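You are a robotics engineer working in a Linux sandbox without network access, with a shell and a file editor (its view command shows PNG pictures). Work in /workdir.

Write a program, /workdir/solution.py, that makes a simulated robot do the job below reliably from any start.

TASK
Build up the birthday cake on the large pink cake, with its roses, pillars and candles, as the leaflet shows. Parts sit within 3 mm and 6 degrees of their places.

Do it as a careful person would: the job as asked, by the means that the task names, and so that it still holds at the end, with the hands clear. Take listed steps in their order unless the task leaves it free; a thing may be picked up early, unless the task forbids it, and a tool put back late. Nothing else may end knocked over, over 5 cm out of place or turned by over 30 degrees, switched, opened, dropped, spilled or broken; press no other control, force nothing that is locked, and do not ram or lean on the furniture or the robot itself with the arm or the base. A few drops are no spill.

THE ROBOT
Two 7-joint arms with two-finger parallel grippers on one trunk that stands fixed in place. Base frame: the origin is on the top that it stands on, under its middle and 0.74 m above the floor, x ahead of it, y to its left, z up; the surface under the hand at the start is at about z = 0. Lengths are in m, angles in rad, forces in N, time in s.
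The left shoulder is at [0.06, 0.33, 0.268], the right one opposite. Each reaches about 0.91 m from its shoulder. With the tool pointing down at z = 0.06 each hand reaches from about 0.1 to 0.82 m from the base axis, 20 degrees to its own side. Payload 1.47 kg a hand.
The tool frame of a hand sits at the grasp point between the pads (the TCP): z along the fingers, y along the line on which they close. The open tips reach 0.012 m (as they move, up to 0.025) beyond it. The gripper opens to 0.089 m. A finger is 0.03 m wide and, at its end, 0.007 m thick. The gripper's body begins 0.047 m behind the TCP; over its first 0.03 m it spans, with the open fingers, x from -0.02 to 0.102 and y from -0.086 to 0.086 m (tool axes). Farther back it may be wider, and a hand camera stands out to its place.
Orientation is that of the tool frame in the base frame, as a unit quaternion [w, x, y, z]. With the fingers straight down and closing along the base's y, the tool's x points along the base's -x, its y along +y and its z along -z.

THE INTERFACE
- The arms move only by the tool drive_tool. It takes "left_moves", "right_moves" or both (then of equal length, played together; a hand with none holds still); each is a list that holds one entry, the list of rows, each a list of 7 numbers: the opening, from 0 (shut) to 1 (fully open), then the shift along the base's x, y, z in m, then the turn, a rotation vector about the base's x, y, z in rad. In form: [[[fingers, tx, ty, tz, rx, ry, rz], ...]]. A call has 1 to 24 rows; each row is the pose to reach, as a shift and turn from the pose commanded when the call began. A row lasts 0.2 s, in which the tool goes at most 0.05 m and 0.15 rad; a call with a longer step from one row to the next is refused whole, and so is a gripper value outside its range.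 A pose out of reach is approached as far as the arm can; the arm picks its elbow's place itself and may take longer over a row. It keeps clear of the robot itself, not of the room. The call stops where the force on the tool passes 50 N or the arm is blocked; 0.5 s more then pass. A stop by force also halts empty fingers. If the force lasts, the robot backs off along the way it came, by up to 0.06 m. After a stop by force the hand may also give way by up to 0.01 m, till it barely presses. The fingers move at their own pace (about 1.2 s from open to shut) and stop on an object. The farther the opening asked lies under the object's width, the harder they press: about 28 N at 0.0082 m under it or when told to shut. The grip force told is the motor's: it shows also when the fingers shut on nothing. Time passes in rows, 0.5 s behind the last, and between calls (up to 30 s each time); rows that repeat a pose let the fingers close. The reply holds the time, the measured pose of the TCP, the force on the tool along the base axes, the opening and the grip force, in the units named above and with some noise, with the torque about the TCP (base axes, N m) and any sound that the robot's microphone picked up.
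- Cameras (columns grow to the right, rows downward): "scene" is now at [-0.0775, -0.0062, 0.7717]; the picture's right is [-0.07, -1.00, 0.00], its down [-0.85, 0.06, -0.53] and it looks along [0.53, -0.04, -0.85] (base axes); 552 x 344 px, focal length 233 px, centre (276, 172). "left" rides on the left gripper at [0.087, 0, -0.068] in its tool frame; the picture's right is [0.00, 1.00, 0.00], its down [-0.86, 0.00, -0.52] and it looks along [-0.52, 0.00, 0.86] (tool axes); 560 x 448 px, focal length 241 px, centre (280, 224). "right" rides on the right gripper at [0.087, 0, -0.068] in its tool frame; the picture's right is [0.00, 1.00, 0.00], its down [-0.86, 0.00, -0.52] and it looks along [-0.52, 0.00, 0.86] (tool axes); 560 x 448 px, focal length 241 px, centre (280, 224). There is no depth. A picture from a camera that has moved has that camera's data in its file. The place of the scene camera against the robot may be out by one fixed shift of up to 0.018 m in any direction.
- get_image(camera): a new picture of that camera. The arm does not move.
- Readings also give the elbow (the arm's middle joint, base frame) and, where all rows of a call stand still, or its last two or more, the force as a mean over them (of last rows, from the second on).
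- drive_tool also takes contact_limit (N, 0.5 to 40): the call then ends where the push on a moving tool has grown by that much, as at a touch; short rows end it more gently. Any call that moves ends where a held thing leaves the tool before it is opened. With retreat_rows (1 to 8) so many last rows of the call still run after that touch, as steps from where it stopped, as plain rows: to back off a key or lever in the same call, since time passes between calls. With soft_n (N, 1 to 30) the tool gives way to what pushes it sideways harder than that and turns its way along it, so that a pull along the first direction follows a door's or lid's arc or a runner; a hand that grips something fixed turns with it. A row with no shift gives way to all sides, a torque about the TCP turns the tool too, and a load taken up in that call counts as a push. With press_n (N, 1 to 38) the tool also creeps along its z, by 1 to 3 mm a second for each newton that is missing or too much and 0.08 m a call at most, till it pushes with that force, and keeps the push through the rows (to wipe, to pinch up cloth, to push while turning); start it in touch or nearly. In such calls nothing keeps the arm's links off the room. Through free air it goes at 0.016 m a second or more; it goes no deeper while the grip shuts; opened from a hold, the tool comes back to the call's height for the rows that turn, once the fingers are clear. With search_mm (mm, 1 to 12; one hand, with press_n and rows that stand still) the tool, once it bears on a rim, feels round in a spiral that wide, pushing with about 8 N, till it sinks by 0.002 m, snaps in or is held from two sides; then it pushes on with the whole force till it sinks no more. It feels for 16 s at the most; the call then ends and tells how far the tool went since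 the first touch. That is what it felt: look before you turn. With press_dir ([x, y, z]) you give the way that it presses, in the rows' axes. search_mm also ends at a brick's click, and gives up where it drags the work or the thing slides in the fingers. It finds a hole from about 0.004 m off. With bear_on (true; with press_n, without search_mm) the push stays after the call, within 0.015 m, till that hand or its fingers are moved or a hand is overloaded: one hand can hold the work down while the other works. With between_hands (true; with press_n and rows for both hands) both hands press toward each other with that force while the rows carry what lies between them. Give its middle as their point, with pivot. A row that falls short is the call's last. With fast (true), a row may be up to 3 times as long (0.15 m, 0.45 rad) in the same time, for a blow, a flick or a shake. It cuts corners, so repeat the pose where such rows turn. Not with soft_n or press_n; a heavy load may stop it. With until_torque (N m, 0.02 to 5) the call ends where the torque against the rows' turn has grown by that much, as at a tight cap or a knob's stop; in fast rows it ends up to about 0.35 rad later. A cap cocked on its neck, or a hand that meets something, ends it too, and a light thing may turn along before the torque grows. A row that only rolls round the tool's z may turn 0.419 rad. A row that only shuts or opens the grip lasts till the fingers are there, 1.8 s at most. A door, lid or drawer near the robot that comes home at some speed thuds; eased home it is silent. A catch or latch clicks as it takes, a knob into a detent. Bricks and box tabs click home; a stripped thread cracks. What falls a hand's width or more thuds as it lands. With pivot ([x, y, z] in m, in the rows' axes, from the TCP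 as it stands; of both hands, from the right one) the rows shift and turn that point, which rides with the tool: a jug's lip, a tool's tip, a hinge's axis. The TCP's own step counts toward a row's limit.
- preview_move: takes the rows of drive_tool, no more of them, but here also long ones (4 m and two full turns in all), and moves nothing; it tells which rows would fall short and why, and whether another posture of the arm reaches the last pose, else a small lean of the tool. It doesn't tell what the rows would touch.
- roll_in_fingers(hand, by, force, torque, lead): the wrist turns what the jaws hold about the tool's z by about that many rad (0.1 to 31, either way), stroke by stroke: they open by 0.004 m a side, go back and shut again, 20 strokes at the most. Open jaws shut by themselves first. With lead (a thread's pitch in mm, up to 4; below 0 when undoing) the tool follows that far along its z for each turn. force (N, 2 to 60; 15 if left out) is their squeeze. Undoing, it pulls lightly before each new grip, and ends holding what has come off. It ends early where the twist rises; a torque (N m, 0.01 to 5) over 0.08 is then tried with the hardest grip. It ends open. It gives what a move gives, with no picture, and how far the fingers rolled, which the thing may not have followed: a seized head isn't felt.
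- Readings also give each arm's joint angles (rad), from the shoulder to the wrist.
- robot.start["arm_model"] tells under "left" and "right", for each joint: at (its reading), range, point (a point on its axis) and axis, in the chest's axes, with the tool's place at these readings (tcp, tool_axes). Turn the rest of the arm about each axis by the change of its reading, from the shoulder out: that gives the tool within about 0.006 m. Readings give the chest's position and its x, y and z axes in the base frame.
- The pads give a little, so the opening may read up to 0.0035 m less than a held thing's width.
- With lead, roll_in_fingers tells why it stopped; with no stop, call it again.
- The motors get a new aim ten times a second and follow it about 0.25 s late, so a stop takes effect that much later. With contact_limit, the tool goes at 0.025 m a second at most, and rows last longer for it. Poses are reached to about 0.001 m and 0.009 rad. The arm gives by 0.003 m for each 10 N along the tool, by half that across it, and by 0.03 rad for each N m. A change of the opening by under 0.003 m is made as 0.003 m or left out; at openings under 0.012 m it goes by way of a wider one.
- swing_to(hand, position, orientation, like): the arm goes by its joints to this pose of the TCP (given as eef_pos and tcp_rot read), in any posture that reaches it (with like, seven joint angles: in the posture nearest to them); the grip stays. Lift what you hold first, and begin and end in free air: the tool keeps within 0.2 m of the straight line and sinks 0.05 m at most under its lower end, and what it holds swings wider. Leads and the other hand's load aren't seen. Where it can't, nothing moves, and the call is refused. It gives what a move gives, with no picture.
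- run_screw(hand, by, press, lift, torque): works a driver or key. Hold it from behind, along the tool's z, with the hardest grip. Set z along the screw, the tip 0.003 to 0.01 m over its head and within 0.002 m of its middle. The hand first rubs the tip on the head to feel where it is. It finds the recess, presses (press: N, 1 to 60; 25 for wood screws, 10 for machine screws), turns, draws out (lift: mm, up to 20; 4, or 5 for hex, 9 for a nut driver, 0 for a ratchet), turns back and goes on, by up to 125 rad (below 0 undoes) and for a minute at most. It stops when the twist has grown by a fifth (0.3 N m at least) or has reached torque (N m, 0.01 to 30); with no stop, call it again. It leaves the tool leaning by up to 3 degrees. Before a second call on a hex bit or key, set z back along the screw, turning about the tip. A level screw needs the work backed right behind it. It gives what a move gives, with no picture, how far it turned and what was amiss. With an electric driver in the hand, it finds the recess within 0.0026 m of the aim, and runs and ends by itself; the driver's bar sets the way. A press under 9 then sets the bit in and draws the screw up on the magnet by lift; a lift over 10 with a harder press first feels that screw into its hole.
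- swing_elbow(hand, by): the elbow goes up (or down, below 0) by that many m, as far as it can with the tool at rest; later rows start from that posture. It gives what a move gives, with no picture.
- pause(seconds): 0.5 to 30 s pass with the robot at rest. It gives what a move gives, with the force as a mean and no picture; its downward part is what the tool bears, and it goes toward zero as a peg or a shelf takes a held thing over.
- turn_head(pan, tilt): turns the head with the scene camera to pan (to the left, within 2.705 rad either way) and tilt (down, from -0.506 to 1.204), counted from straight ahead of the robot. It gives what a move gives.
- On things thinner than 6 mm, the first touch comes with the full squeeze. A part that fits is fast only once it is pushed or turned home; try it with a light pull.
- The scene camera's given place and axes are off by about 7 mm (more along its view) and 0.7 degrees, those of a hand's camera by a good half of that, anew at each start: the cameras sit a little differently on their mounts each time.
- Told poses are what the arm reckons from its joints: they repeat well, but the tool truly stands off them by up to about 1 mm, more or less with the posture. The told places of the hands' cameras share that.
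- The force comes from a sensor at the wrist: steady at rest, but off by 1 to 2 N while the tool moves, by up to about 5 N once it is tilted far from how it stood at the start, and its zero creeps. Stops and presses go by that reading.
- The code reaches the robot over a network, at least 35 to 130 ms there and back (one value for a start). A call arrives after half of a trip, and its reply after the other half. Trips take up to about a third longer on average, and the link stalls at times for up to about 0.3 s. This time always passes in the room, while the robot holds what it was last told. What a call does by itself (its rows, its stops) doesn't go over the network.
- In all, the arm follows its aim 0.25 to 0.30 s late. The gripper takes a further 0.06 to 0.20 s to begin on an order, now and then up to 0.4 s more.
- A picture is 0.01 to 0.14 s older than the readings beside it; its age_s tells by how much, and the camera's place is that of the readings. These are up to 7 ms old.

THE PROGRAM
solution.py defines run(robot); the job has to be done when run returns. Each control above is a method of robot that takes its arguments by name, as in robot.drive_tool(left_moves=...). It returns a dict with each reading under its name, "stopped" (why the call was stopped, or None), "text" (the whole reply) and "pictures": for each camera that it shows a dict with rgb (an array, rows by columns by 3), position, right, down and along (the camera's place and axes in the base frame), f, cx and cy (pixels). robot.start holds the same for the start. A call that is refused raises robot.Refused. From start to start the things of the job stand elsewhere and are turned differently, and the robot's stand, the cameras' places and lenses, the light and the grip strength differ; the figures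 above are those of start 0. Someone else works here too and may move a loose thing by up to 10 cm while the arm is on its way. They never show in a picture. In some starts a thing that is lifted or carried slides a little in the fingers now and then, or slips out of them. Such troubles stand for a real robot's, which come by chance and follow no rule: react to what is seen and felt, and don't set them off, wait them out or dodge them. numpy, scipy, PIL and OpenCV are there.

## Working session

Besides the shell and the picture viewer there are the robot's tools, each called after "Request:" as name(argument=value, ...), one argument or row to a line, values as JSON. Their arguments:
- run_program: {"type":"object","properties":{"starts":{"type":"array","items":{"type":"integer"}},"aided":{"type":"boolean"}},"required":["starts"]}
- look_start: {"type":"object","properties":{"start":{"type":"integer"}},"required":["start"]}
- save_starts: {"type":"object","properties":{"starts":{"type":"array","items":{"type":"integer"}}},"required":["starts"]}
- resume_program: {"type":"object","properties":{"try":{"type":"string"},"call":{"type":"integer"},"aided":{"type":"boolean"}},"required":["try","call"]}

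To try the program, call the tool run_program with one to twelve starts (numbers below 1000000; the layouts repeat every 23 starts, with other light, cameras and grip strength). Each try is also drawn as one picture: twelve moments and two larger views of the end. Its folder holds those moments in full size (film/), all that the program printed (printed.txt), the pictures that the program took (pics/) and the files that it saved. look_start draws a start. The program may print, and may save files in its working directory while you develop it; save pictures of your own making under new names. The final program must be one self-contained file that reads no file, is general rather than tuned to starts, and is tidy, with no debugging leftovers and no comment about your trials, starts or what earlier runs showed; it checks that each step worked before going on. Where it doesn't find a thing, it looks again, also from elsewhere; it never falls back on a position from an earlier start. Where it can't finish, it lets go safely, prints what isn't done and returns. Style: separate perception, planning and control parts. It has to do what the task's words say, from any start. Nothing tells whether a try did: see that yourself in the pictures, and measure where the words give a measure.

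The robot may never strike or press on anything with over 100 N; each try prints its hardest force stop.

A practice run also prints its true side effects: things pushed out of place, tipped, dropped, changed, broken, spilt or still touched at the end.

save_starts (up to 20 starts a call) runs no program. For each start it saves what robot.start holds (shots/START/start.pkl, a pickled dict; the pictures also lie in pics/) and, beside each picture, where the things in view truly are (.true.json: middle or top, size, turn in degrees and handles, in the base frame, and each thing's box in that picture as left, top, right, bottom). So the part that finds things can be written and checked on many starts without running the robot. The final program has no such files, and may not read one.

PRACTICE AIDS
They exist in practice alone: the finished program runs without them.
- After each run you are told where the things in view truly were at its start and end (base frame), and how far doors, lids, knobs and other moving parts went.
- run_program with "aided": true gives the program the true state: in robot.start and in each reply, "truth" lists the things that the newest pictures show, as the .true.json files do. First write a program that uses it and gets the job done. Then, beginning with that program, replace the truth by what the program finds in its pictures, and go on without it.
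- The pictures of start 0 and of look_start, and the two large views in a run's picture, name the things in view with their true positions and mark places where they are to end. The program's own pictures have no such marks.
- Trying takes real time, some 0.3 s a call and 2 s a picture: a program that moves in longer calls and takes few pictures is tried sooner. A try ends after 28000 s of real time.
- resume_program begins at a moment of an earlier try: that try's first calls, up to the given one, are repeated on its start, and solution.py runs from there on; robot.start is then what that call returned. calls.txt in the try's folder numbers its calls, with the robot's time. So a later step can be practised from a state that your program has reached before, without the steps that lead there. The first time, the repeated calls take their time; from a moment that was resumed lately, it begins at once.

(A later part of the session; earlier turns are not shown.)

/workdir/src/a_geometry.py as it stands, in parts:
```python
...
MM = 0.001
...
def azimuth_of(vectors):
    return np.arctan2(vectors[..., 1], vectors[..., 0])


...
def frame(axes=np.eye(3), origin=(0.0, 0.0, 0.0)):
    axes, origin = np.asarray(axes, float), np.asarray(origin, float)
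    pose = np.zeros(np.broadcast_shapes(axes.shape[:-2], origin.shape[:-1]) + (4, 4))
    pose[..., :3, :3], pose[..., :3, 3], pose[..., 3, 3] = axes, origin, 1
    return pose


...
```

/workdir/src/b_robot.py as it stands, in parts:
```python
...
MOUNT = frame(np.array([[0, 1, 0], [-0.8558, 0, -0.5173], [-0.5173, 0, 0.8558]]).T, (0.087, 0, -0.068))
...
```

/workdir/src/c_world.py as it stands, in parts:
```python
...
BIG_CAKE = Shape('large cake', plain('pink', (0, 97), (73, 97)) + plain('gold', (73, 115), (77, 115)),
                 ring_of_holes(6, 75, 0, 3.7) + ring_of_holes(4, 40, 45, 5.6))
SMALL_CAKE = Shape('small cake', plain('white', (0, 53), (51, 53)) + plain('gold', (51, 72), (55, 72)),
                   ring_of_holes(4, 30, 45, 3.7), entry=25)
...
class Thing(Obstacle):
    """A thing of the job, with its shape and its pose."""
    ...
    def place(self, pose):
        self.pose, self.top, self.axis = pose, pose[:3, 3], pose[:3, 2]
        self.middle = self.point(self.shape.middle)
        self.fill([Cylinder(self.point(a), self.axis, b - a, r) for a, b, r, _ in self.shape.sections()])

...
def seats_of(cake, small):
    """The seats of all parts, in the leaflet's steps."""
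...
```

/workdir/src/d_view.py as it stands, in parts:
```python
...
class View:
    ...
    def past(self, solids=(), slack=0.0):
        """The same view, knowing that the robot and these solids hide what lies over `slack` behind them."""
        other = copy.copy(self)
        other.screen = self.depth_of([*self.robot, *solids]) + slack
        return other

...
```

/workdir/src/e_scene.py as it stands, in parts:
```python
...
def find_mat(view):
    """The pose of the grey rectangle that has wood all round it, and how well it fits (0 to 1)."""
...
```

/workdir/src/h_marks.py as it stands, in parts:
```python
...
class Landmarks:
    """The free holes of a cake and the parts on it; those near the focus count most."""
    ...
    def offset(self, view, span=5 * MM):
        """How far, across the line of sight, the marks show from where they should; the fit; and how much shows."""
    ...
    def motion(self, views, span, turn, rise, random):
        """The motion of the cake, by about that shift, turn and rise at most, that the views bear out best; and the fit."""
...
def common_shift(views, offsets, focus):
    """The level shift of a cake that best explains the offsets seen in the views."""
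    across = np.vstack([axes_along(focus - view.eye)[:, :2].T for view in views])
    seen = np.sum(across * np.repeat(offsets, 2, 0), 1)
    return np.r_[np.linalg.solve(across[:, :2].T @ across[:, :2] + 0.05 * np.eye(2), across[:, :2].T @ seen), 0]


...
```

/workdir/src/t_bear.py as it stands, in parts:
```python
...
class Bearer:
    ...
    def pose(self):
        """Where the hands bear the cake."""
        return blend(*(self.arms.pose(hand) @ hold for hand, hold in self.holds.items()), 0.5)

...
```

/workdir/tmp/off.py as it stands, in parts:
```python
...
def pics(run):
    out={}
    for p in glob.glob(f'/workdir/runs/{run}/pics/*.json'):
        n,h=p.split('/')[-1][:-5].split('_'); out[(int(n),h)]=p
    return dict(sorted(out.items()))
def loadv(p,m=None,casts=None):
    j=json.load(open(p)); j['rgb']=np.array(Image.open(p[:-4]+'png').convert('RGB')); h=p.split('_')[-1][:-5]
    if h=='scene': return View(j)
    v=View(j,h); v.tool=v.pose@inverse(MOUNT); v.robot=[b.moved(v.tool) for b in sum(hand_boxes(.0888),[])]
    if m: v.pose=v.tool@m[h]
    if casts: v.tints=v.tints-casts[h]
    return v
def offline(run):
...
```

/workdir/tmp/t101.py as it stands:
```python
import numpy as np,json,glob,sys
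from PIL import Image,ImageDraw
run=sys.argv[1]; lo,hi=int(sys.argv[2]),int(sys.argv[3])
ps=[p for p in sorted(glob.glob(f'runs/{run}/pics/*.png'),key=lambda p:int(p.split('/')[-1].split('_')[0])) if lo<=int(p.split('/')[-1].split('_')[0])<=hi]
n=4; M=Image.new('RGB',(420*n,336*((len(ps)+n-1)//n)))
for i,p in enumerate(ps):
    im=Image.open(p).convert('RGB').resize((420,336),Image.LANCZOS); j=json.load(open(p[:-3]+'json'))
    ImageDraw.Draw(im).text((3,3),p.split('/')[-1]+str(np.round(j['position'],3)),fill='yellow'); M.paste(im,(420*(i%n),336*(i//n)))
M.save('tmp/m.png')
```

View /workdir/tmp/m.png

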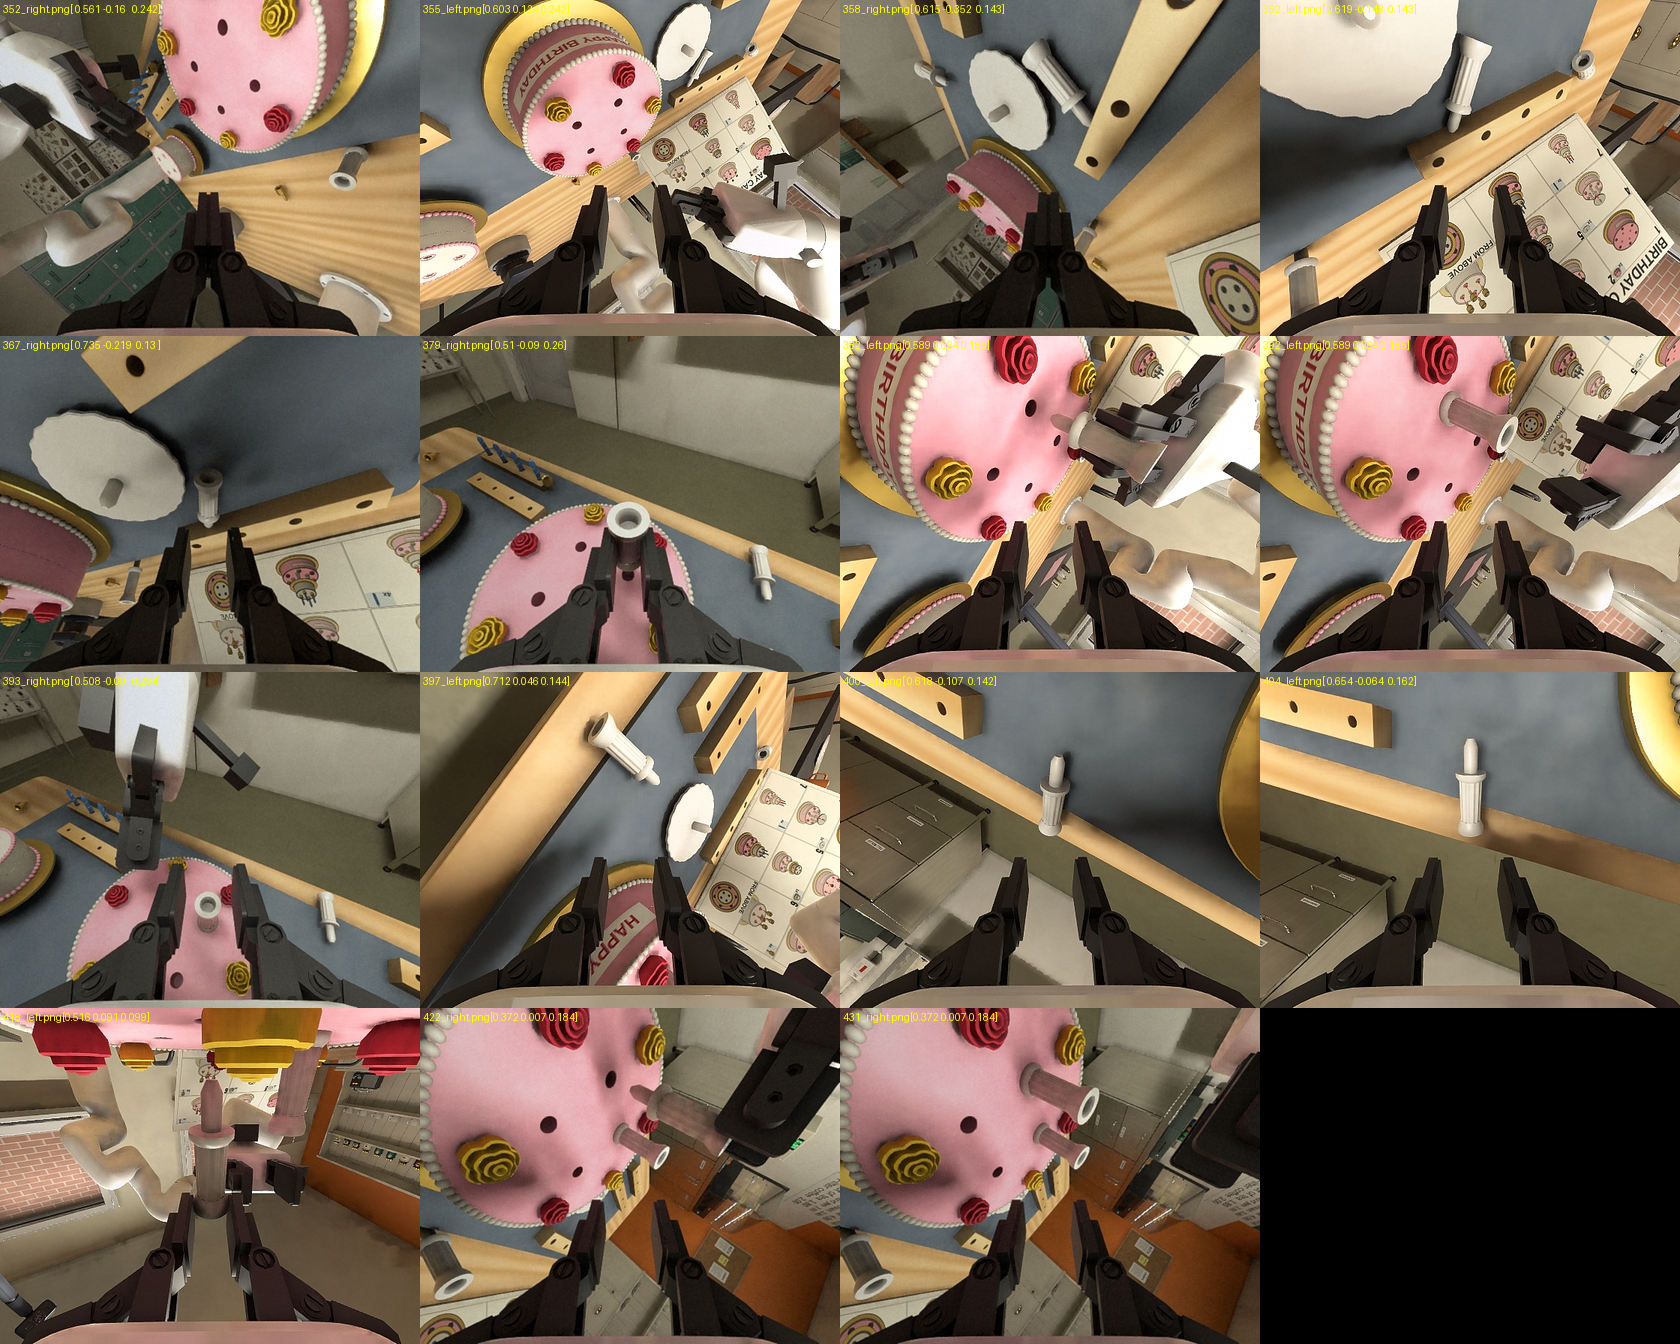

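```bash
cd /workdir; for r in 180 160; do echo == $r; wc -l runs/041_start$r/calls.txt; ls runs/041_start$r/pics | grep png | tail -120 | sed 's/.png//' | tr '\n' ' '; echo; done; cat tmp/t93.py; python3 tmp/t93.py 041; cat src/o_cradle.py
```

```text
== 180
1095 runs/041_start180/calls.txt
542_right 546_right 550_left 553_right 563_left 564_right 567_right 570_left 573_left 576_left 589_left 590_right 593_left 594_right 597_left 598_right 601_left 602_right 613_right 617_left 620_left 623_right 626_left 629_right 639_left 640_right 643_left 644_right 648_left 649_right 652_left 653_right 664_left 667_right 670_left 673_right 684_left 685_right 688_left 689_right 692_left 693_right 696_left 697_right 708_right 712_left 715_left 719_right 729_left 730_right 733_left 734_right 737_left 738_right 741_left 742_right 754_right 757_left 760_left 764_right 774_left 775_right 778_left 779_right 782_left 783_right 787_left 788_right 799_left 802_right 805_left 808_right 818_left 819_right 823_left 824_right 827_left 828_right 831_left 832_right 843_left 846_right 849_right 852_left 865_left 866_right 869_left 870_right 873_left 874_right 877_left 878_right 889_left 892_left 895_left 899_left 912_left 913_right 916_left 917_right 920_left 921_right 924_left 925_right 936_left 939_right 942_right 945_left 957_left 958_right 961_left 962_right 965_left 966_right 969_left 970_right 981_right 984_left 987_right 990_left 
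== 160
662 runs/041_start160/calls.txt
123_right 126_left 136_left 137_right 140_right 144_right 148_right 160_right 166_left 176_left 177_right 180_right 184_left 191_left 202_left 208_right 217_left 218_right 224_right 228_right 232_right 243_right 247_left 257_left 258_right 263_right 266_right 270_right 281_right 287_left 297_left 298_right 301_right 304_right 308_right 321_right 326_left 336_left 337_right 340_right 343_right 346_right 350_right 362_right 366_left 378_left 379_right 383_right 386_right 390_right 402_right 407_left 423_right 426_left 432_left 444_left 447_right 451_left 455_right 469_right 472_left 483_left 484_right 488_left 492_left 499_right 511_right 515_left 524_left 525_right 528_left 532_right 535_right 540_right 550_left 553_left 559_right 562_left 574_left 575_right 578_left 581_right 584_left 587_left 601_left 602_right 605_left 606_right 609_left 610_right 613_left 614_right 617_left 618_right 633_right 636_left 639_left 642_left 645_left 648_left 651_left 654_left 657_left 660_left 663_left 666_left 670_left 673_left 676_left 679_left 682_left 685_left 688_left 691_left 694_left 697_left 700_left 703_left 707_left 710_left 
import sys,re,glob
for p in sorted(glob.glob(f'runs/{sys.argv[1]}_start*/calls.txt')):
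    L=[l.split() for l in open(p)]
    t=''.join({'d':'d','s':'s','p':'.','g':'I','t':'T'}[l[3][0]] for l in L)
    for m in re.finditer(r'\.d+\.IId\.II[d.I]*s[s.I]*',t): print(p.split('/')[1],m.start()+1,m.group())
041_start159 513 .d.IId.IId.IId.IId.d.dddds.Is.Is.Is.I
041_start160 550 .d.IId.IId.IId.IId.IId.d.d.ddddds.Is.Is.Is.Is.Is.Is.Is.Is.Is.Is.Is.Is.Is.Is.Is.Is.Is.Is.Is.Is.Is.Is.Is.Is.Is.Isss
041_start162 531 .d.IId.IId.IId.IId.d.dddds.Iss.Iss.Is.I
041_start164 490 .d.IId.IId.IId.IId.d.dddds.Is.Iss.Is.I
041_start170 538 .d.IId.IId.IIddd.IId.d.dddds.Is.I
041_start174 524 .d.IId.IId.IId.IId.d.dddds.Is.I
041_start175 509 .d.IId.IId.IId.IId.d.dddds.Is.Is.Iss.I
041_start176 530 .d.IId.IId.IId.IId.d.dddds.Is.I
041_start179 658 .d.IId.IId.IId.IId.d.dddds.Is.I
041_start180 535 .d.IId.IId.IId.IId.d.dddds.Is.Is.Is.Is.Is.I
041_start180 584 .d.IId.IId.IId.IId.d.dddds.Is.Is.Is.I
041_start180 627 .d.IId.IId.IId.IId.d.dddds.Is.Is.Iss.I
041_start180 671 .d.IId.IId.IId.IId.d.dddds.Is.Is.Iss.I
041_start180 715 .d.IId.IId.IId.IId.d.dddds.Is.Is.Is.I
041_start180 758 .d.IId.IId.IId.IId.d.dddds.Is.Is.Is.I
041_start180 803 .d.IId.IId.IId.IId.d.dddds.Is.Is.Iss.I
041_start180 849 .d.IId.IId.IId.IId.d.dddds.Is.Is.Is.I
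041_start180 893 .d.IId.IId.IId.IId.d.dddds.Is.Is.Is.I
041_start180 936 .d.IId.IId.IId.IId.d.dddds.Is.Is.Is.I
041_start180 979 .d.IId.IId.IId.IId.IId.d.dddds.Is.Is.Is.I
041_start180 1026 .d.IId.IId.IId.IId.d.dddds.Is.Is.Is.I
041_start180 1069 .d.IId.IId.IId.IId.d.ddddss
# ======================================================================================
# Planning: carrying the small cake
# ======================================================================================

SQUEEZE, RIM_SLACK, UNDER_RIM = 7 * MM, 3 * MM, 25.5 * MM
SIDES = 72
Cradle = collections.namedtuple('Cradle', 'cost way moves')
Cradle.__doc__ = """The poses through which the small cake is carried, and each hand's move for that."""


def cradle_holds():
    """Ways to touch the cake's board with two open fingers that slant under its rim: holds, openings and costs."""
    lean, opening, flip = grid(np.radians([24, 30, 36, 42]), np.array([55, 72, 86]) * MM, [0, np.pi]).T
    axes = about(1, np.pi + lean)
    beyond = (UNDER_RIM - 2 * PAD_HALF_WIDTH * np.sin(lean)) / np.cos(lean)
    rim = np.c_[np.sqrt(SMALL_CAKE.radius ** 2 - opening ** 2 / 4), 0 * lean, 0 * lean - SMALL_CAKE.length]
    origins = rim - axes[..., 0] * PAD_HALF_WIDTH - axes[..., 2] * (finger_reach(opening) - beyond)[:, None]
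    tools = frame(axes @ about(2, flip), origins)
    return inverse(tools) @ upright((0, 0, 0)), opening, 40 * (lean - np.radians(30)) ** 2 + 0.3 * (opening < 0.07)


def widest_gap(openings, askew):
    """The widest angle between the four fingers round the rim, with the hands that far from being opposite."""
    return np.pi + abs(askew) - np.arcsin(np.array(openings) / 2 / SMALL_CAKE.radius).sum()


def outward(tools, cakes, distance):
    """The tool poses, moved level and away from the cake's axis."""
    return shifted(tools, unit((tools - cakes)[..., :3, 3] * [1, 1, 0]) * distance)


def righted(cake, tools):
    """The pose of a leaning cake that is set level about its base, and tool poses that do this and keep their slant."""
    turn, base = np.cross(cake[:3, 2], -UP), (cake @ BASE)[:3, 3]
    motion = frame(rotation(turn), base) @ frame(origin=-base)
    rolls = {hand: rotation(turn - tool[:3, 1] * (turn @ tool[:3, 1])) for hand, tool in tools.items()}
    level = upright(base + UP * SMALL_CAKE.length, azimuth_of(cake[:3, 0]))
    return level, {hand: frame(rolls[hand] @ tool[:3, :3], (motion @ tool)[:3, 3]) for hand, tool in tools.items()}


def way_between(start, goal):
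    """The small cake's poses from its stand, up, across and down onto the spike."""
    height = goal[2, 3] + SMALL_CAKE.entry + UNDER_RIM + 12 * MM
    shares = np.r_[np.zeros(4), np.linspace(0, 1, 7), 1]
    origins = start[:3, 3] + np.outer(shares, (goal - start)[:3, 3])
    origins[:-1, 2] = np.r_[np.linspace(start[2, 3], height, 5), np.full(6, height)]
    turn = wrap(azimuth_of(goal[:3, 0]) - azimuth_of(start[:3, 0]))
    return upright(origins, azimuth_of(start[:3, 0]) + shares * turn)


def bearers(handling, hand, small, way, sides, ignore):
    """For each side of the cake (a turn about its axis), the moves in which the hand can bear it along the way."""
    holds, openings, costs = cradle_holds()
    number, side = grid(range(len(holds)), range(len(sides))).T
    holds = holds[number] @ sides[side]
    tools = way @ inverse(holds)[:, None]
    clear = [outward(tools[:, end], way[end], RIM_SLACK) for end in (0, -1)]
    paths = np.concatenate([backed(clear[0], [STAND_OFF, 0]), tools[:, 1:], backed(clear[1], [0, STAND_OFF])], 1)
    reached = np.unique(handling.planner.tracks(hand, paths)[0])
    moves = collections.defaultdict(list)
    for i, joints, extra in zip(*handling.rate(hand, paths[reached], openings[number[reached]], ignore)):
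        i = reached[i]
        room = handling.planner.clearance(hand, joints, hand_balls(WIDEST)[-1:], None, ignore).min()
        if room > 0:
            cost = costs[number[i]] + extra + 2 * ramp(room, 20 * MM, 0) + handling.planner.random.normal(0, handling.whim)
            moves[side[i]].append(Move(cost, hand, holds[i], openings[number[i]], paths[i, 0], joints))
    return moves


def plan_cradle(handling, small, seat, ignore=()):
    """The cheapest way for both hands to carry the small cake to its seat, with its holes over the pillars; or None."""
    planner, plans = handling.planner, []
    for goal in seat.pose @ spins(4):
        way = way_between(small.pose, goal)
        turn = abs(wrap(azimuth_of(goal[:3, 0]) - azimuth_of(small.pose[:3, 0])))
        if turn < 1.7:
            left, right = (bearers(handling, hand, small, way, spins(SIDES), [small, *ignore]) for hand in HANDS)
            for (side, lefts), (facing, rights) in itertools.product(left.items(), right.items()):
                askew = wrap(2 * np.pi * (side - facing) / SIDES + np.pi)
                for a, b in itertools.product(lefts, rights) if abs(askew) < 0.9 else ():
                    gap = widest_gap([a.opening, b.opening], askew)
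                    if gap < np.radians(156):
                        cost = a.cost + b.cost + 0.5 * turn + 4 * ramp(gap, np.radians(115), np.radians(156)) ** 2
                        plans.append(Cradle(cost + askew ** 2, way, (a, b)))
    for plan in sorted(plans, key=lambda plan: plan.cost)[:400]:
        balls = [[planner.occupied(move.hand, joints, hand_balls(move.opening)) for joints in move.joints[1::3]]
                 for move in plan.moves]
        if all(planner.apart(a[None, :, :3], a[:, 3], b) > ROUTE_GAP for a, b in zip(*balls)):
            return plan
    return None
```

View /workdir/runs/041_start180/film.png

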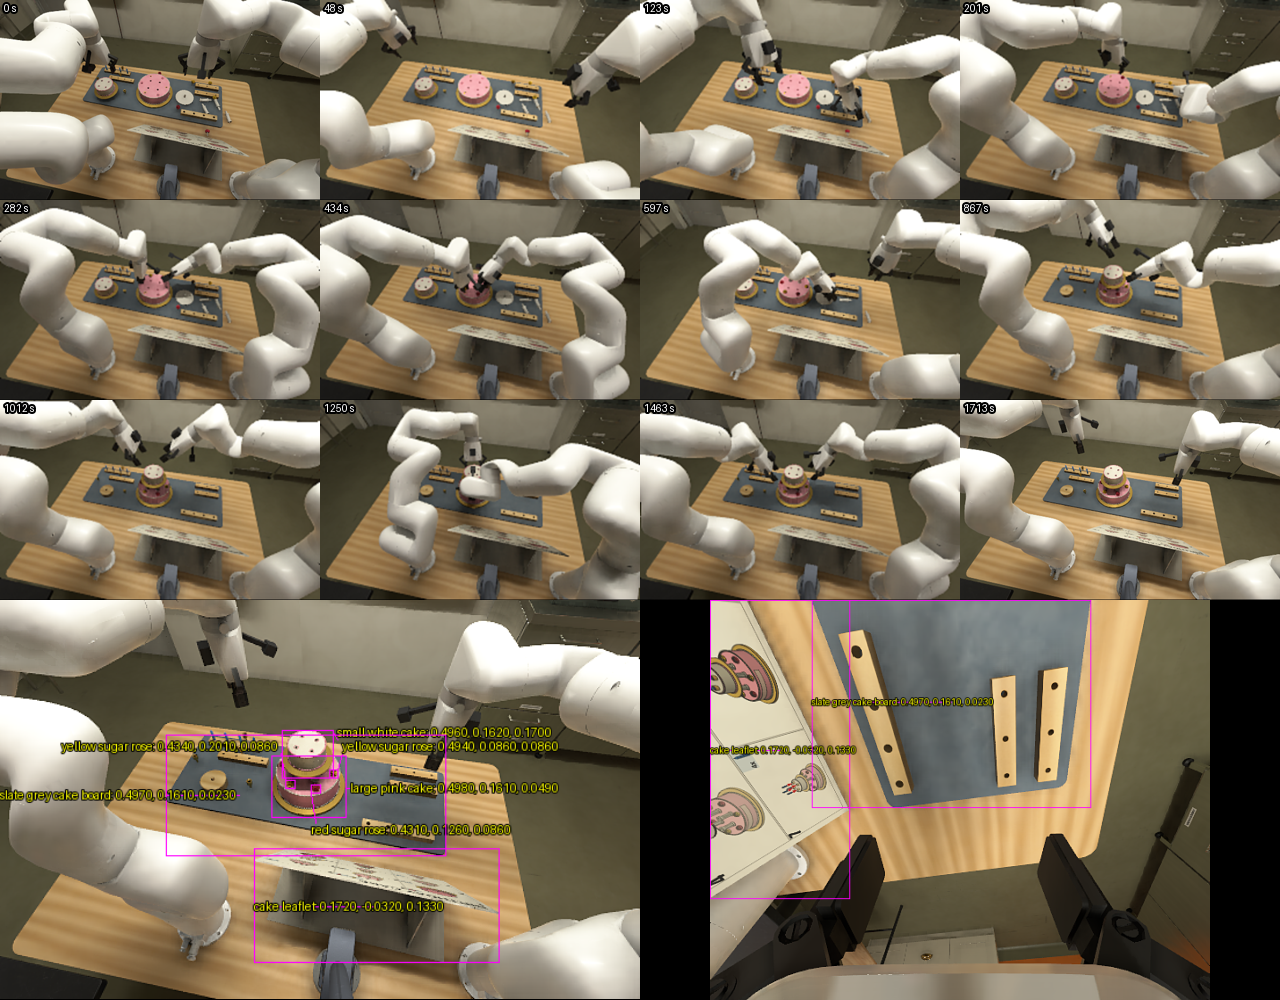

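```bash
cd /workdir; python3 tmp/t101.py 041_start180 563 645; cp tmp/m.png tmp/m1.png; python3 tmp/t101.py 041_start160 578 642
```

```text
(no output)
```

View /workdir/tmp/m1.png

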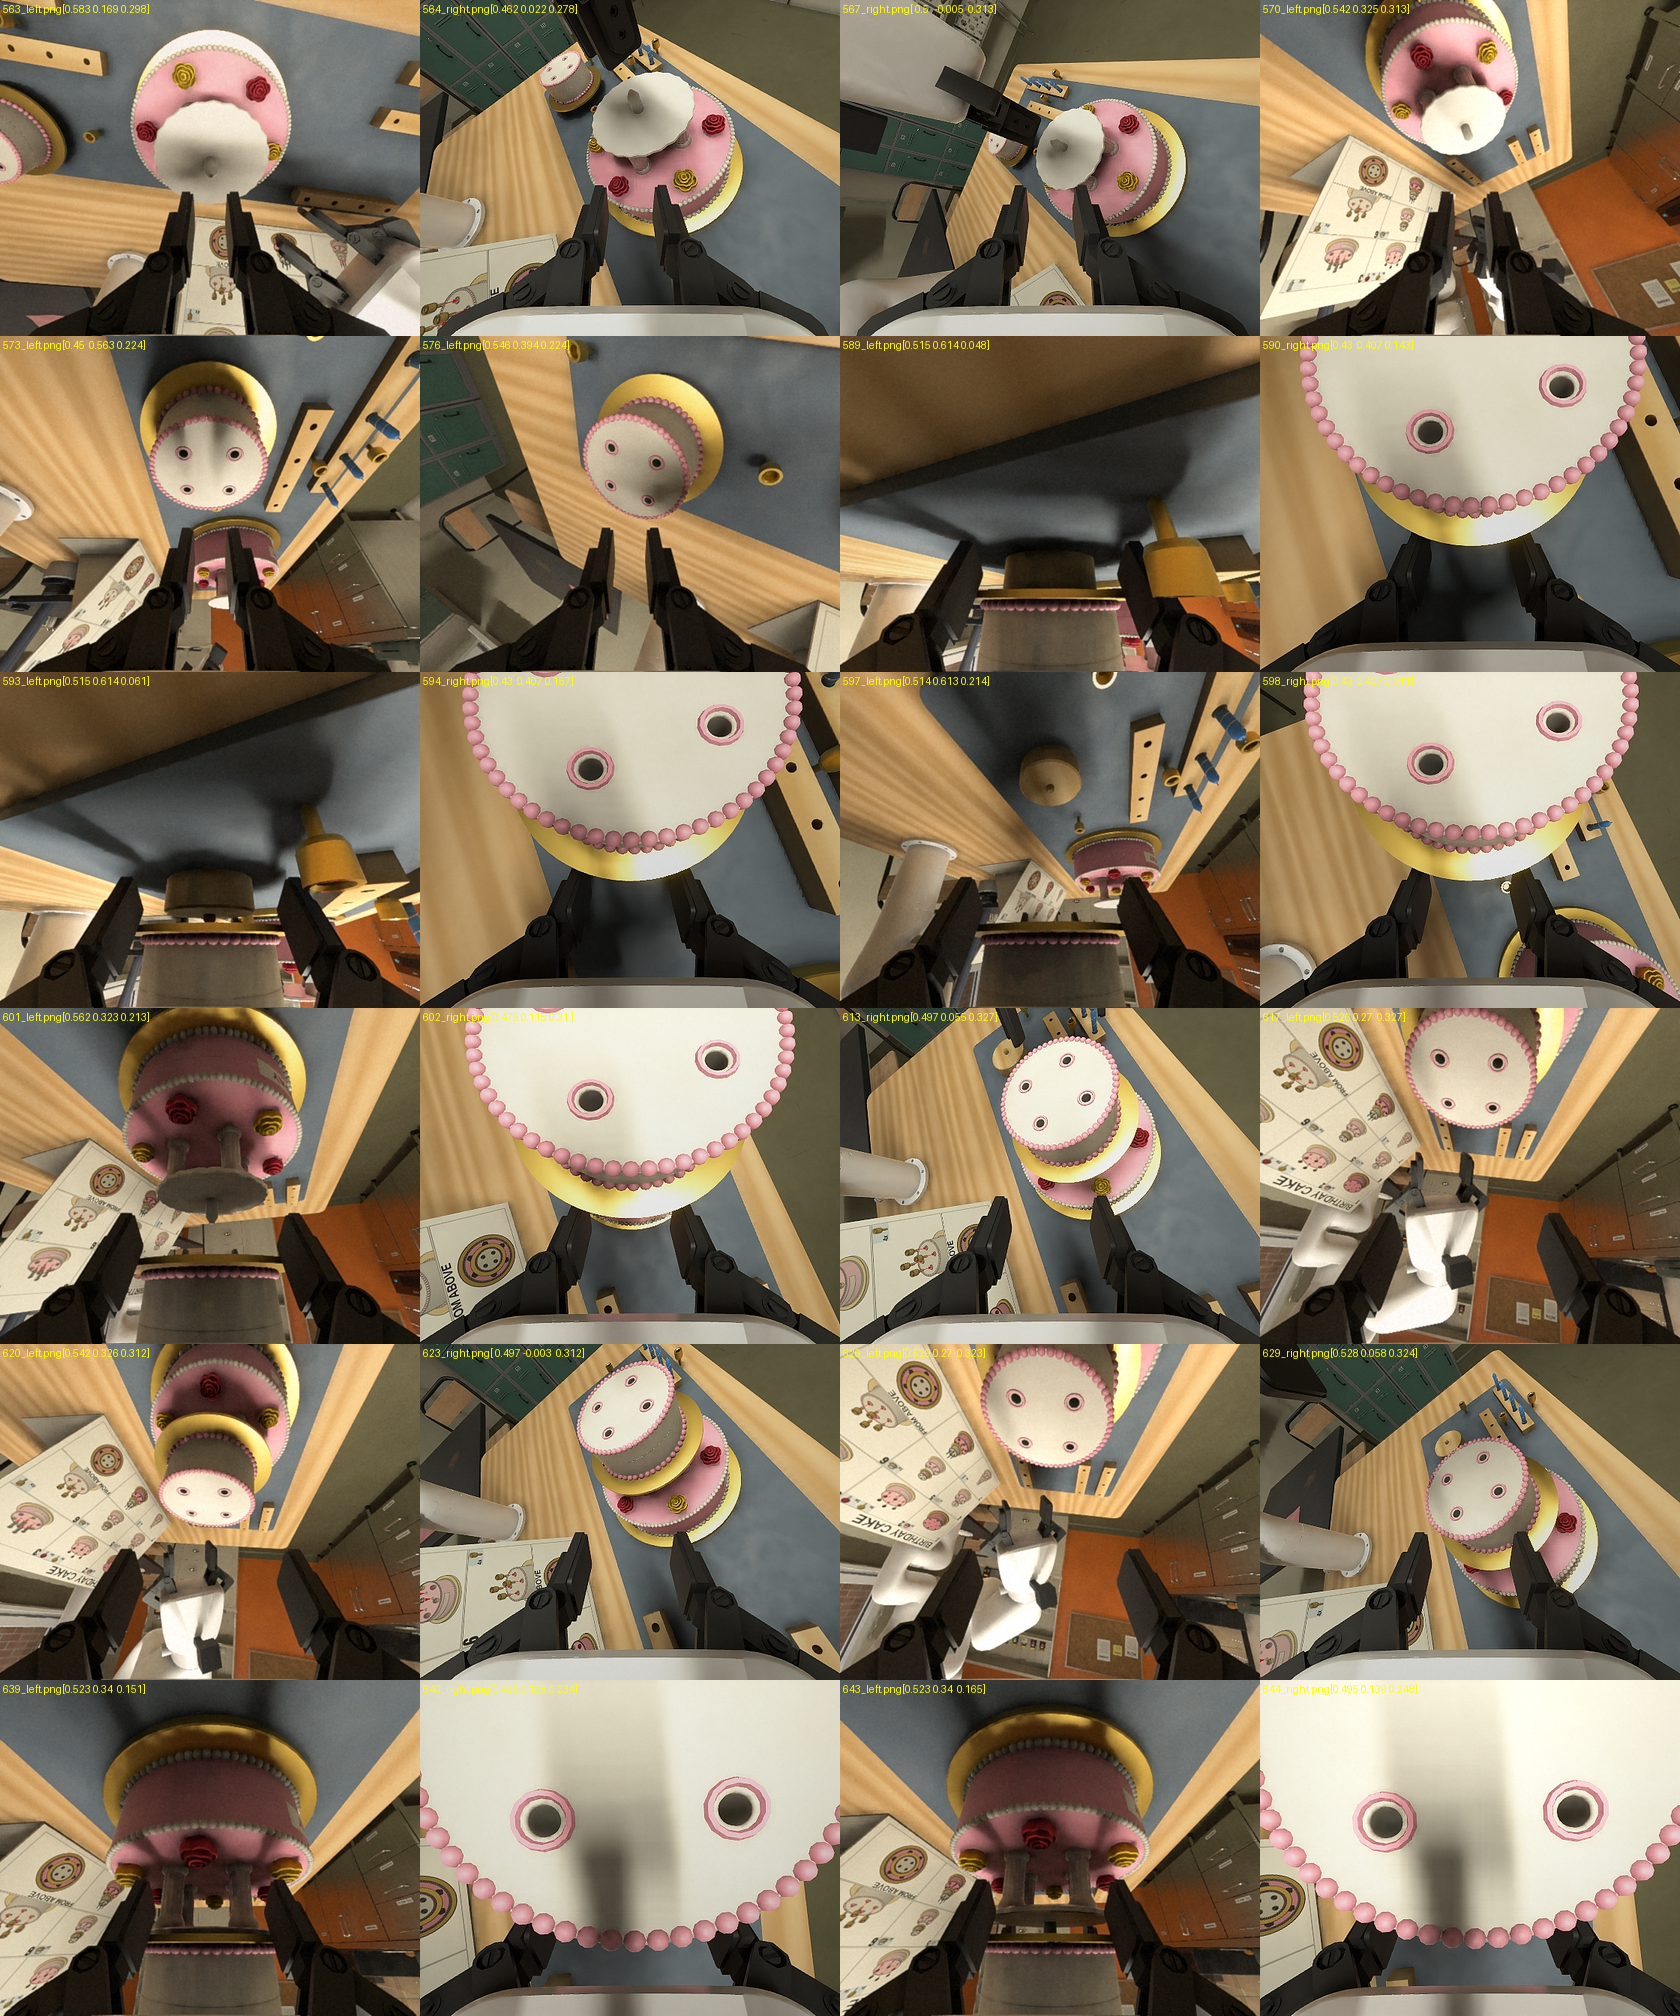

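View /workdir/tmp/m.png

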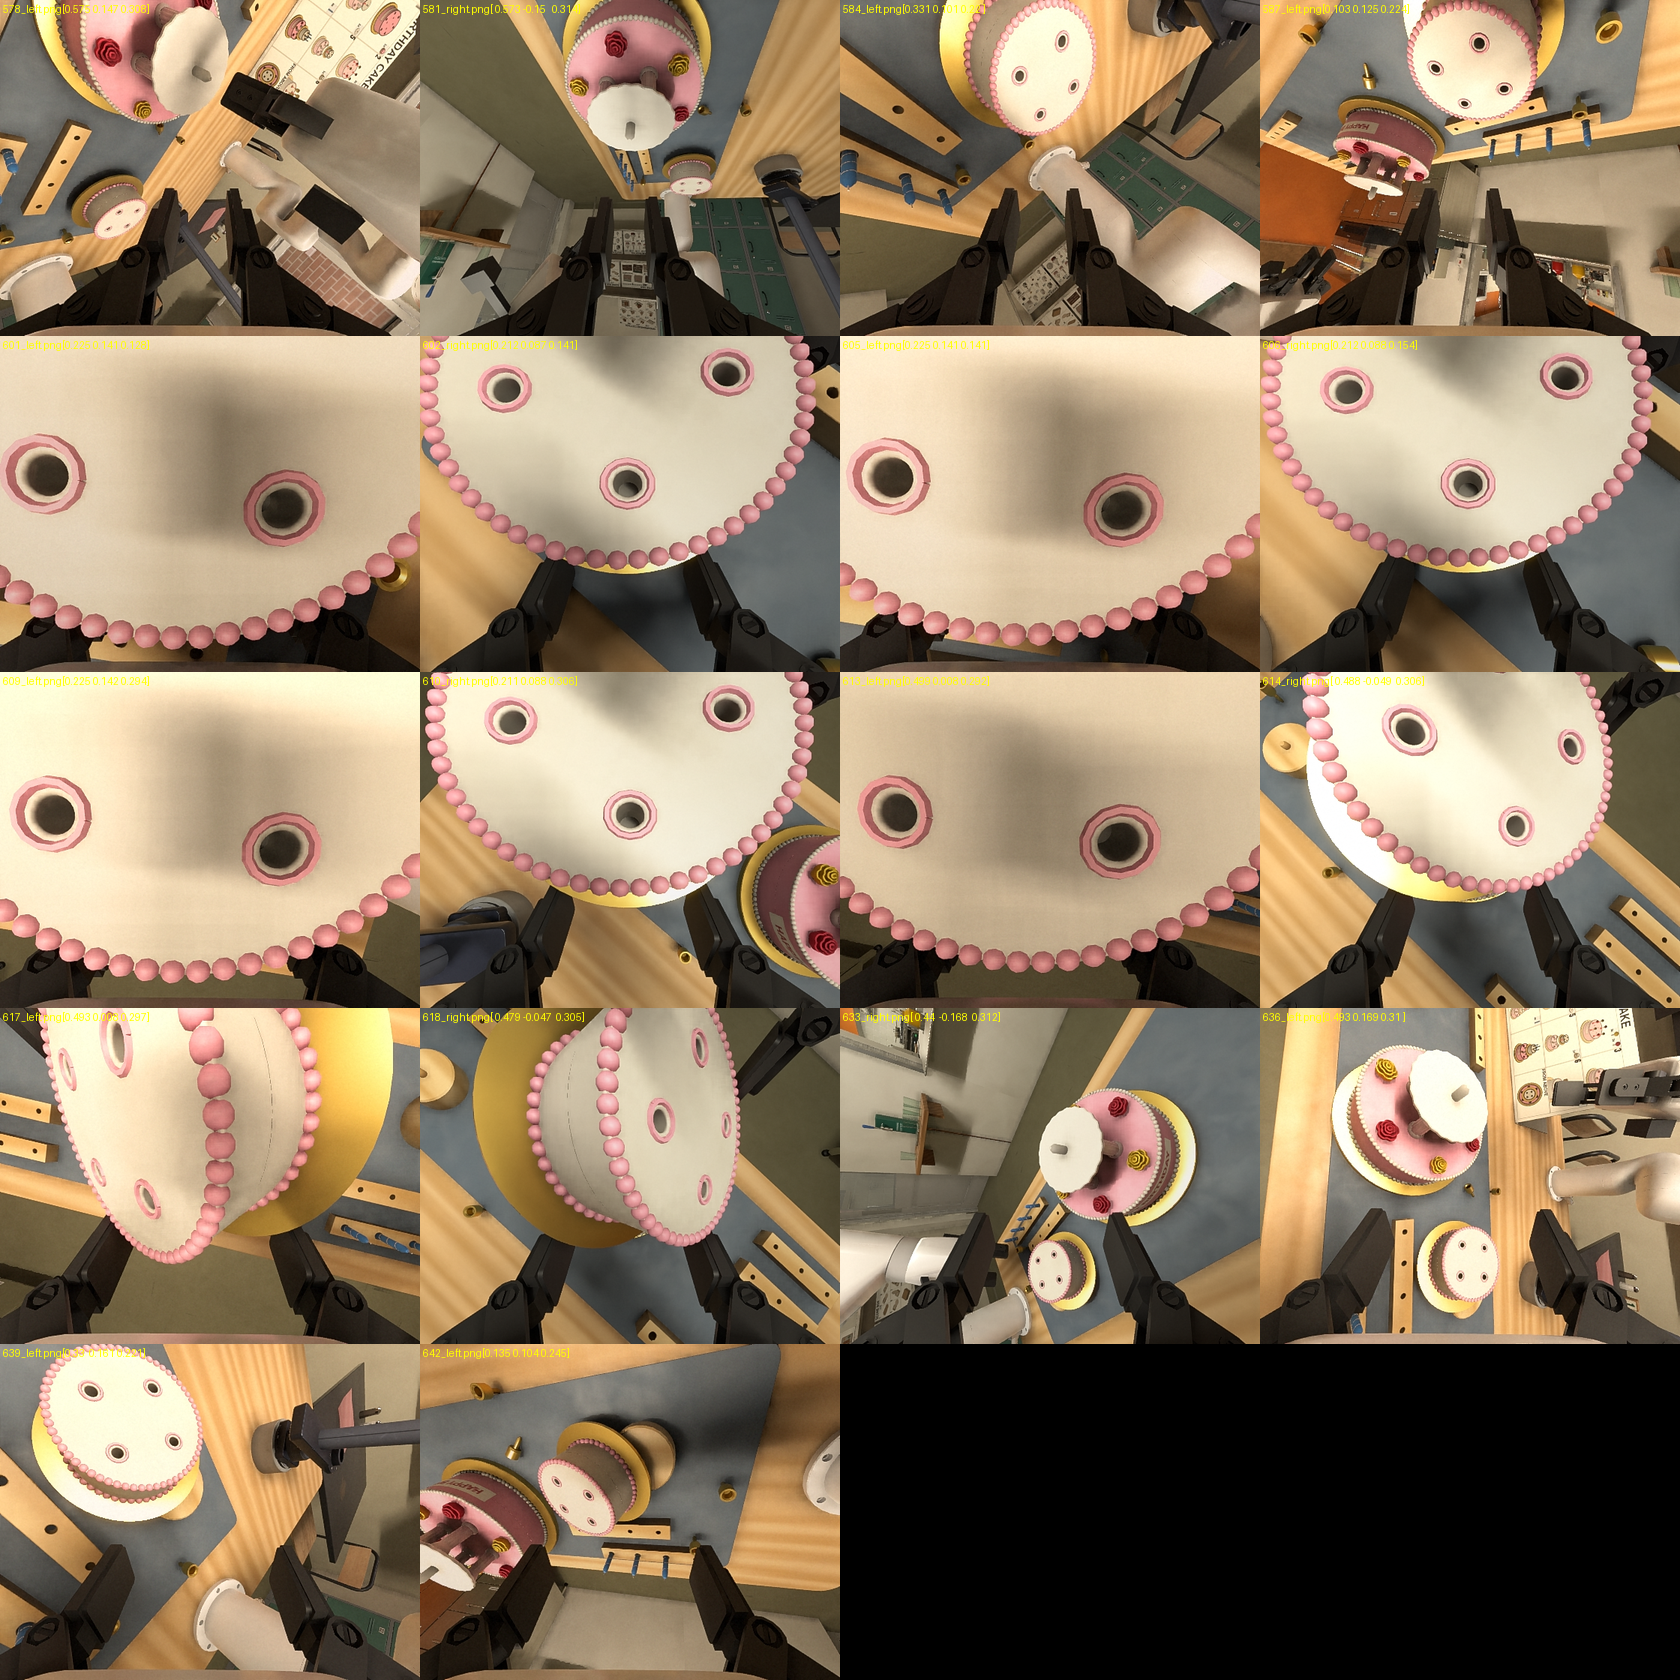

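```bash
cd /workdir; nproc; cat > tmp/t113.py <<'E'
exec(open('/workdir/tmp/off.py').read())
run=sys.argv[1]; pose,m,casts,board=offline(run); cake=Thing(BIG_CAKE,pose); print(pose[:3,3],np.degrees(azimuth_of(pose[:3,0])))
print({h:(m[h][:3,3]-MOUNT[:3,3])/MM for h in m})
small=Thing(SMALL_CAKE,frame()); seats=seats_of(cake,small); seat=seats[3][0]
P={n:p for (n,h),p in pics(run).items()}; R=np.random.default_rng(0)
for grp in eval(sys.argv[2]):
    small.place(seat.pose)
    V=[loadv(P[n],m,casts).past() for n in grp]
    mk=Landmarks(small,list(range(4)),[],small.top)
    for k in range(2):
        mo,fit=mk.motion(V,8*MM,np.pi/4,12*MM,R); print(grp,((mo@small.pose-seat.pose)[:3,3]/MM).round(1),np.degrees(azimuth_of(mo[:3,0])).round(1),round(fit,2))
parts=[Thing(s.shape,s.pose) for s in seats[0]+seats[1]+seats[2]]
for grp in eval(sys.argv[3]):
    V=[loadv(P[n],m,casts).past([s for p in parts+[cake] for s in p.solids],11*MM) for n in grp]
    mk=Landmarks(cake,[],parts,seat.mouth)
    F=[mk.offset(v) for v in V]; print(grp,[((o/MM).round(1),round(f,2),round(s,2)) for o,f,s in F], common_shift(V,np.array([f[0] for f in F]),seat.mouth)/MM)
E
python3 tmp/t113.py 041_start180 "[(613,617),(626,629),(670,673),(715,719)]" "[(563,564),(567,570),(620,623)]"; python3 tmp/t101.py 041_start180 520 562
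```

```text
2
041_start180 mat 0.5916664729042658 cal 0.8732394366197183
[0.4979 0.1601 0.0876] 87.92050287894381
{'left': array([-0.6878, -0.0509,  3.454 ]), 'right': array([-4.1833,  3.569 , -0.189 ])}
(613, 617) [-1.5  0.8 -1.7] -0.7 0.35
(613, 617) [-1.6  0.9 -1.6] -0.7 0.35
(626, 629) [-2.  -0.4 -3.5] -0.7 0.33
(626, 629) [-2.  -0.1 -3.2] -0.8 0.32
(670, 673) [ 0.  -2.2 -1.2] -2.8 0.33
(670, 673) [ 2.1 -2.6 -4.1] -2.7 0.35
(715, 719) [0.5 1.1 0.4] 2.0 0.52
(715, 719) [0.5 1.1 0.3] 2.0 0.52
(563, 564) [(array([-0.1, -0.6,  0.1]), np.float64(0.36), np.float64(0.68)), (array([-0.5, -0.1, -0.4]), np.float64(0.28), np.float64(0.66))] [-0.404  -0.5659  0.    ]
(567, 570) [(array([-1.4,  0.3,  0.4]), np.float64(0.25), np.float64(0.67)), (array([ 0. , -0.3,  0.3]), np.float64(0.43), np.float64(0.67))] [-0.684  -0.0241  0.    ]
(620, 623) [(array([ 0.2, -0.1,  0.1]), np.float64(0.1), np.float64(0.67)), (array([ 0.6, -0.7, -0.9]), np.float64(0.1), np.float64(0.66))] [ 0.3686 -0.9015  0.    ]
```

```bash
cd /workdir; cat > tmp/t114.py <<'E'
exec(open('/workdir/tmp/off.py').read())
from multiprocessing import Pool
def one(p):
    v=loadv(p); out=[]
    for c in (0,0.05,0.1,-0.05):
        w=copy.copy(v); w.tints=v.tints-np.array([0,c,-c],np.float32)
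        m,f=find_mat(w); out.append((round(float(f),2),None if m is None else tuple((m[:2,3]*1000).round().astype(int).tolist())))
    return p.split('/')[3],out
S={}
for p in sorted(glob.glob('/workdir/runs/*/pics/000_scene.json')):
    r=p.split('/')[3]
    if int(r[:3]) in (27,34,36,41): S[r.split('start')[1]]=p
cv2.setNumThreads(1)
with Pool(4) as P:
    for r in P.map(one,S.values()): print(*r)
E
time python3 tmp/t114.py
```

```text
027_start100 [(0.59, (457, -35)), (0.64, (454, -39)), (0.33, (457, -42)), (0.45, (457, -35))]
027_start20 [(0.39, (459, -46)), (0.51, (459, -46)), (0.63, (456, -43)), (0.1, (459, -46))]
027_start21 [(0.54, (450, -42)), (0.64, (446, -39)), (0.6, (446, -39)), (0.35, (439, -32))]
027_start22 [(0.56, (454, -32)), (0.65, (454, -32)), (0.62, (454, -32)), (0.44, (454, -32))]
027_start46 [(0.53, (439, -17)), (0.6, (439, -17)), (0.59, (438, -17)), (0.38, (439, -17))]
027_start55 [(0.51, (457, -35)), (0.63, (457, -35)), (0.66, (454, -32)), (0.32, (457, -35))]
027_start60 [(0.55, (468, -25)), (0.62, (468, -25)), (0.33, (464, -22)), (0.43, (471, -28))]
027_start70 [(0.57, (452, -46)), (0.6, (445, -46)), (0.18, (442, -42)), (0.47, (452, -46))]
027_start74 [(0.57, (464, -42)), (0.63, (461, -46)), (0.29, (460, -39)), (0.45, (464, -42))]
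027_start79 [(0.33, (462, -50)), (0.47, (461, -57)), (0.57, (461, -57)), (0.0, (458, -46))]
027_start88 [(0.53, (484, 178)), (0.64, (484, 178)), (0.55, (485, 184)), (0.42, (489, 178))]
027_start95 [(0.42, (458, -21)), (0.54, (457, -21)), (0.59, (457, -21)), (0.14, (458, -21))]
034_start101 [(0.59, (443, -49)), (0.67, (443, -42)), (0.41, (439, -46)), (0.48, (443, -49))]
034_start102 [(0.49, (477, -50)), (0.58, (476, -51)), (0.31, (469, -51)), (0.38, (476, -51))]
034_start104 [(0.49, (433, -32)), (0.62, (433, -32)), (0.64, (433, -32)), (0.32, (433, -32))]
034_start105 [(0.37, (402, -59)), (0.51, (402, -59)), (0.59, (402, -59)), (0.06, (404, -61))]
034_start107 [(0.5, (446, -32)), (0.6, (443, -28)), (0.61, (439, -32)), (0.36, (446, -32))]
034_start110 [(0.53, (451, -28)), (0.62, (447, -25)), (0.34, (446, -25)), (0.42, (454, -25))]
034_start111 [(0.4, (490, 189)), (0.53, (490, 189)), (0.62, (485, 189)), (0.18, (490, 189))]
034_start116 [(0.6, (456, -36)), (0.64, (456, -36)), (0.1, (449, -35)), (0.5, (456, -36))]
034_start118 [(0.45, (454, -25)), (0.57, (454, -25)), (0.66, (454, -25)), (0.17, (457, -28))]
034_start121 [(0.55, (474, 149)), (0.65, (474, 149)), (0.6, (470, 155)), (0.44, (474, 144))]
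034_start27 [(0.6, (495, 145)), (0.69, (490, 145)), (0.25, (485, 150)), (0.48, (495, 140))]
034_start40 [(0.53, (464, -35)), (0.61, (464, -35)), (0.61, (461, -39)), (0.39, (464, -35))]
036_start132 [(0.5, (446, -39)), (0.6, (446, -39)), (0.61, (446, -39)), (0.34, (446, -39))]
036_start138 [(0.54, (446, -3)), (0.62, (446, -3)), (0.61, (446, -3)), (0.32, (446, -3))]
036_start140 [(0.52, (509, 154)), (0.58, (509, 154)), (0.2, (197, 113)), (0.42, (509, 149))]
036_start142 [(0.29, (500, 165)), (0.43, (500, 165)), (0.54, (500, 165)), (0.0, None)]
036_start143 [(0.57, (454, -39)), (0.63, (454, -39)), (0.3, (450, -35)), (0.48, (457, -42))]
036_start144 [(0.56, (485, 150)), (0.64, (485, 150)), (0.37, (130, 197)), (0.46, (485, 150))]
036_start145 [(0.31, (457, -28)), (0.5, (454, -25)), (0.57, (454, -25)), (0.03, (457, -28))]
036_start146 [(0.53, (446, -39)), (0.65, (446, -39)), (0.68, (446, -39)), (0.28, (446, -39))]
036_start149 [(0.51, (485, 130)), (0.61, (480, 130)), (0.29, (475, 135)), (0.4, (485, 125))]
036_start150 [(0.58, (446, -39)), (0.62, (446, -39)), (0.19, (442, -35)), (0.46, (446, -39))]
036_start152 [(0.57, (436, -28)), (0.61, (436, -28)), (0.33, (432, -25)), (0.46, (436, -28))]
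036_start154 [(0.51, (446, -39)), (0.6, (443, -35)), (0.61, (443, -35)), (0.29, (446, -39))]
041_start158 [(0.21, (424, -38)), (0.47, (424, -38)), (0.59, (428, -42)), (0.0, None)]
041_start159 [(0.5, (457, -28)), (0.6, (457, -28)), (0.57, (457, -28)), (0.33, (458, -28))]
041_start160 [(0.48, (475, -32)), (0.57, (475, -32)), (0.59, (475, -32)), (0.26, (478, -35))]
041_start162 [(0.45, (471, -21)), (0.55, (471, -21)), (0.61, (471, -21)), (0.16, (471, -21))]
041_start164 [(0.52, (450, -35)), (0.59, (446, -32)), (0.58, (446, -32)), (0.27, (450, -35))]
041_start170 [(0.64, (464, -35)), (0.66, (464, -35)), (0.18, (463, -29)), (0.54, (464, -35))]
041_start171 [(0.47, (495, -33)), (0.57, (492, -29)), (0.44, (484, -36)), (0.34, (492, -29))]
041_start174 [(0.65, (401, -65)), (0.18, (404, -68)), (0.0, None), (0.63, (401, -65))]
041_start175 [(0.5, (436, -42)), (0.61, (432, -46)), (0.55, (432, -46)), (0.35, (436, -42))]
041_start176 [(0.59, (457, -14)), (0.65, (457, -14)), (0.32, (457, -14)), (0.48, (461, -18))]
041_start179 [(0.61, (457, -35)), (0.64, (458, -35)), (0.18, (454, -32)), (0.54, (461, -39))]
041_start180 [(0.59, (483, 153)), (0.67, (478, 154)), (0.33, (479, 159)), (0.49, (483, 153))]
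real	9m18.869s
user	18m15.348s
sys	0m8.164s
```

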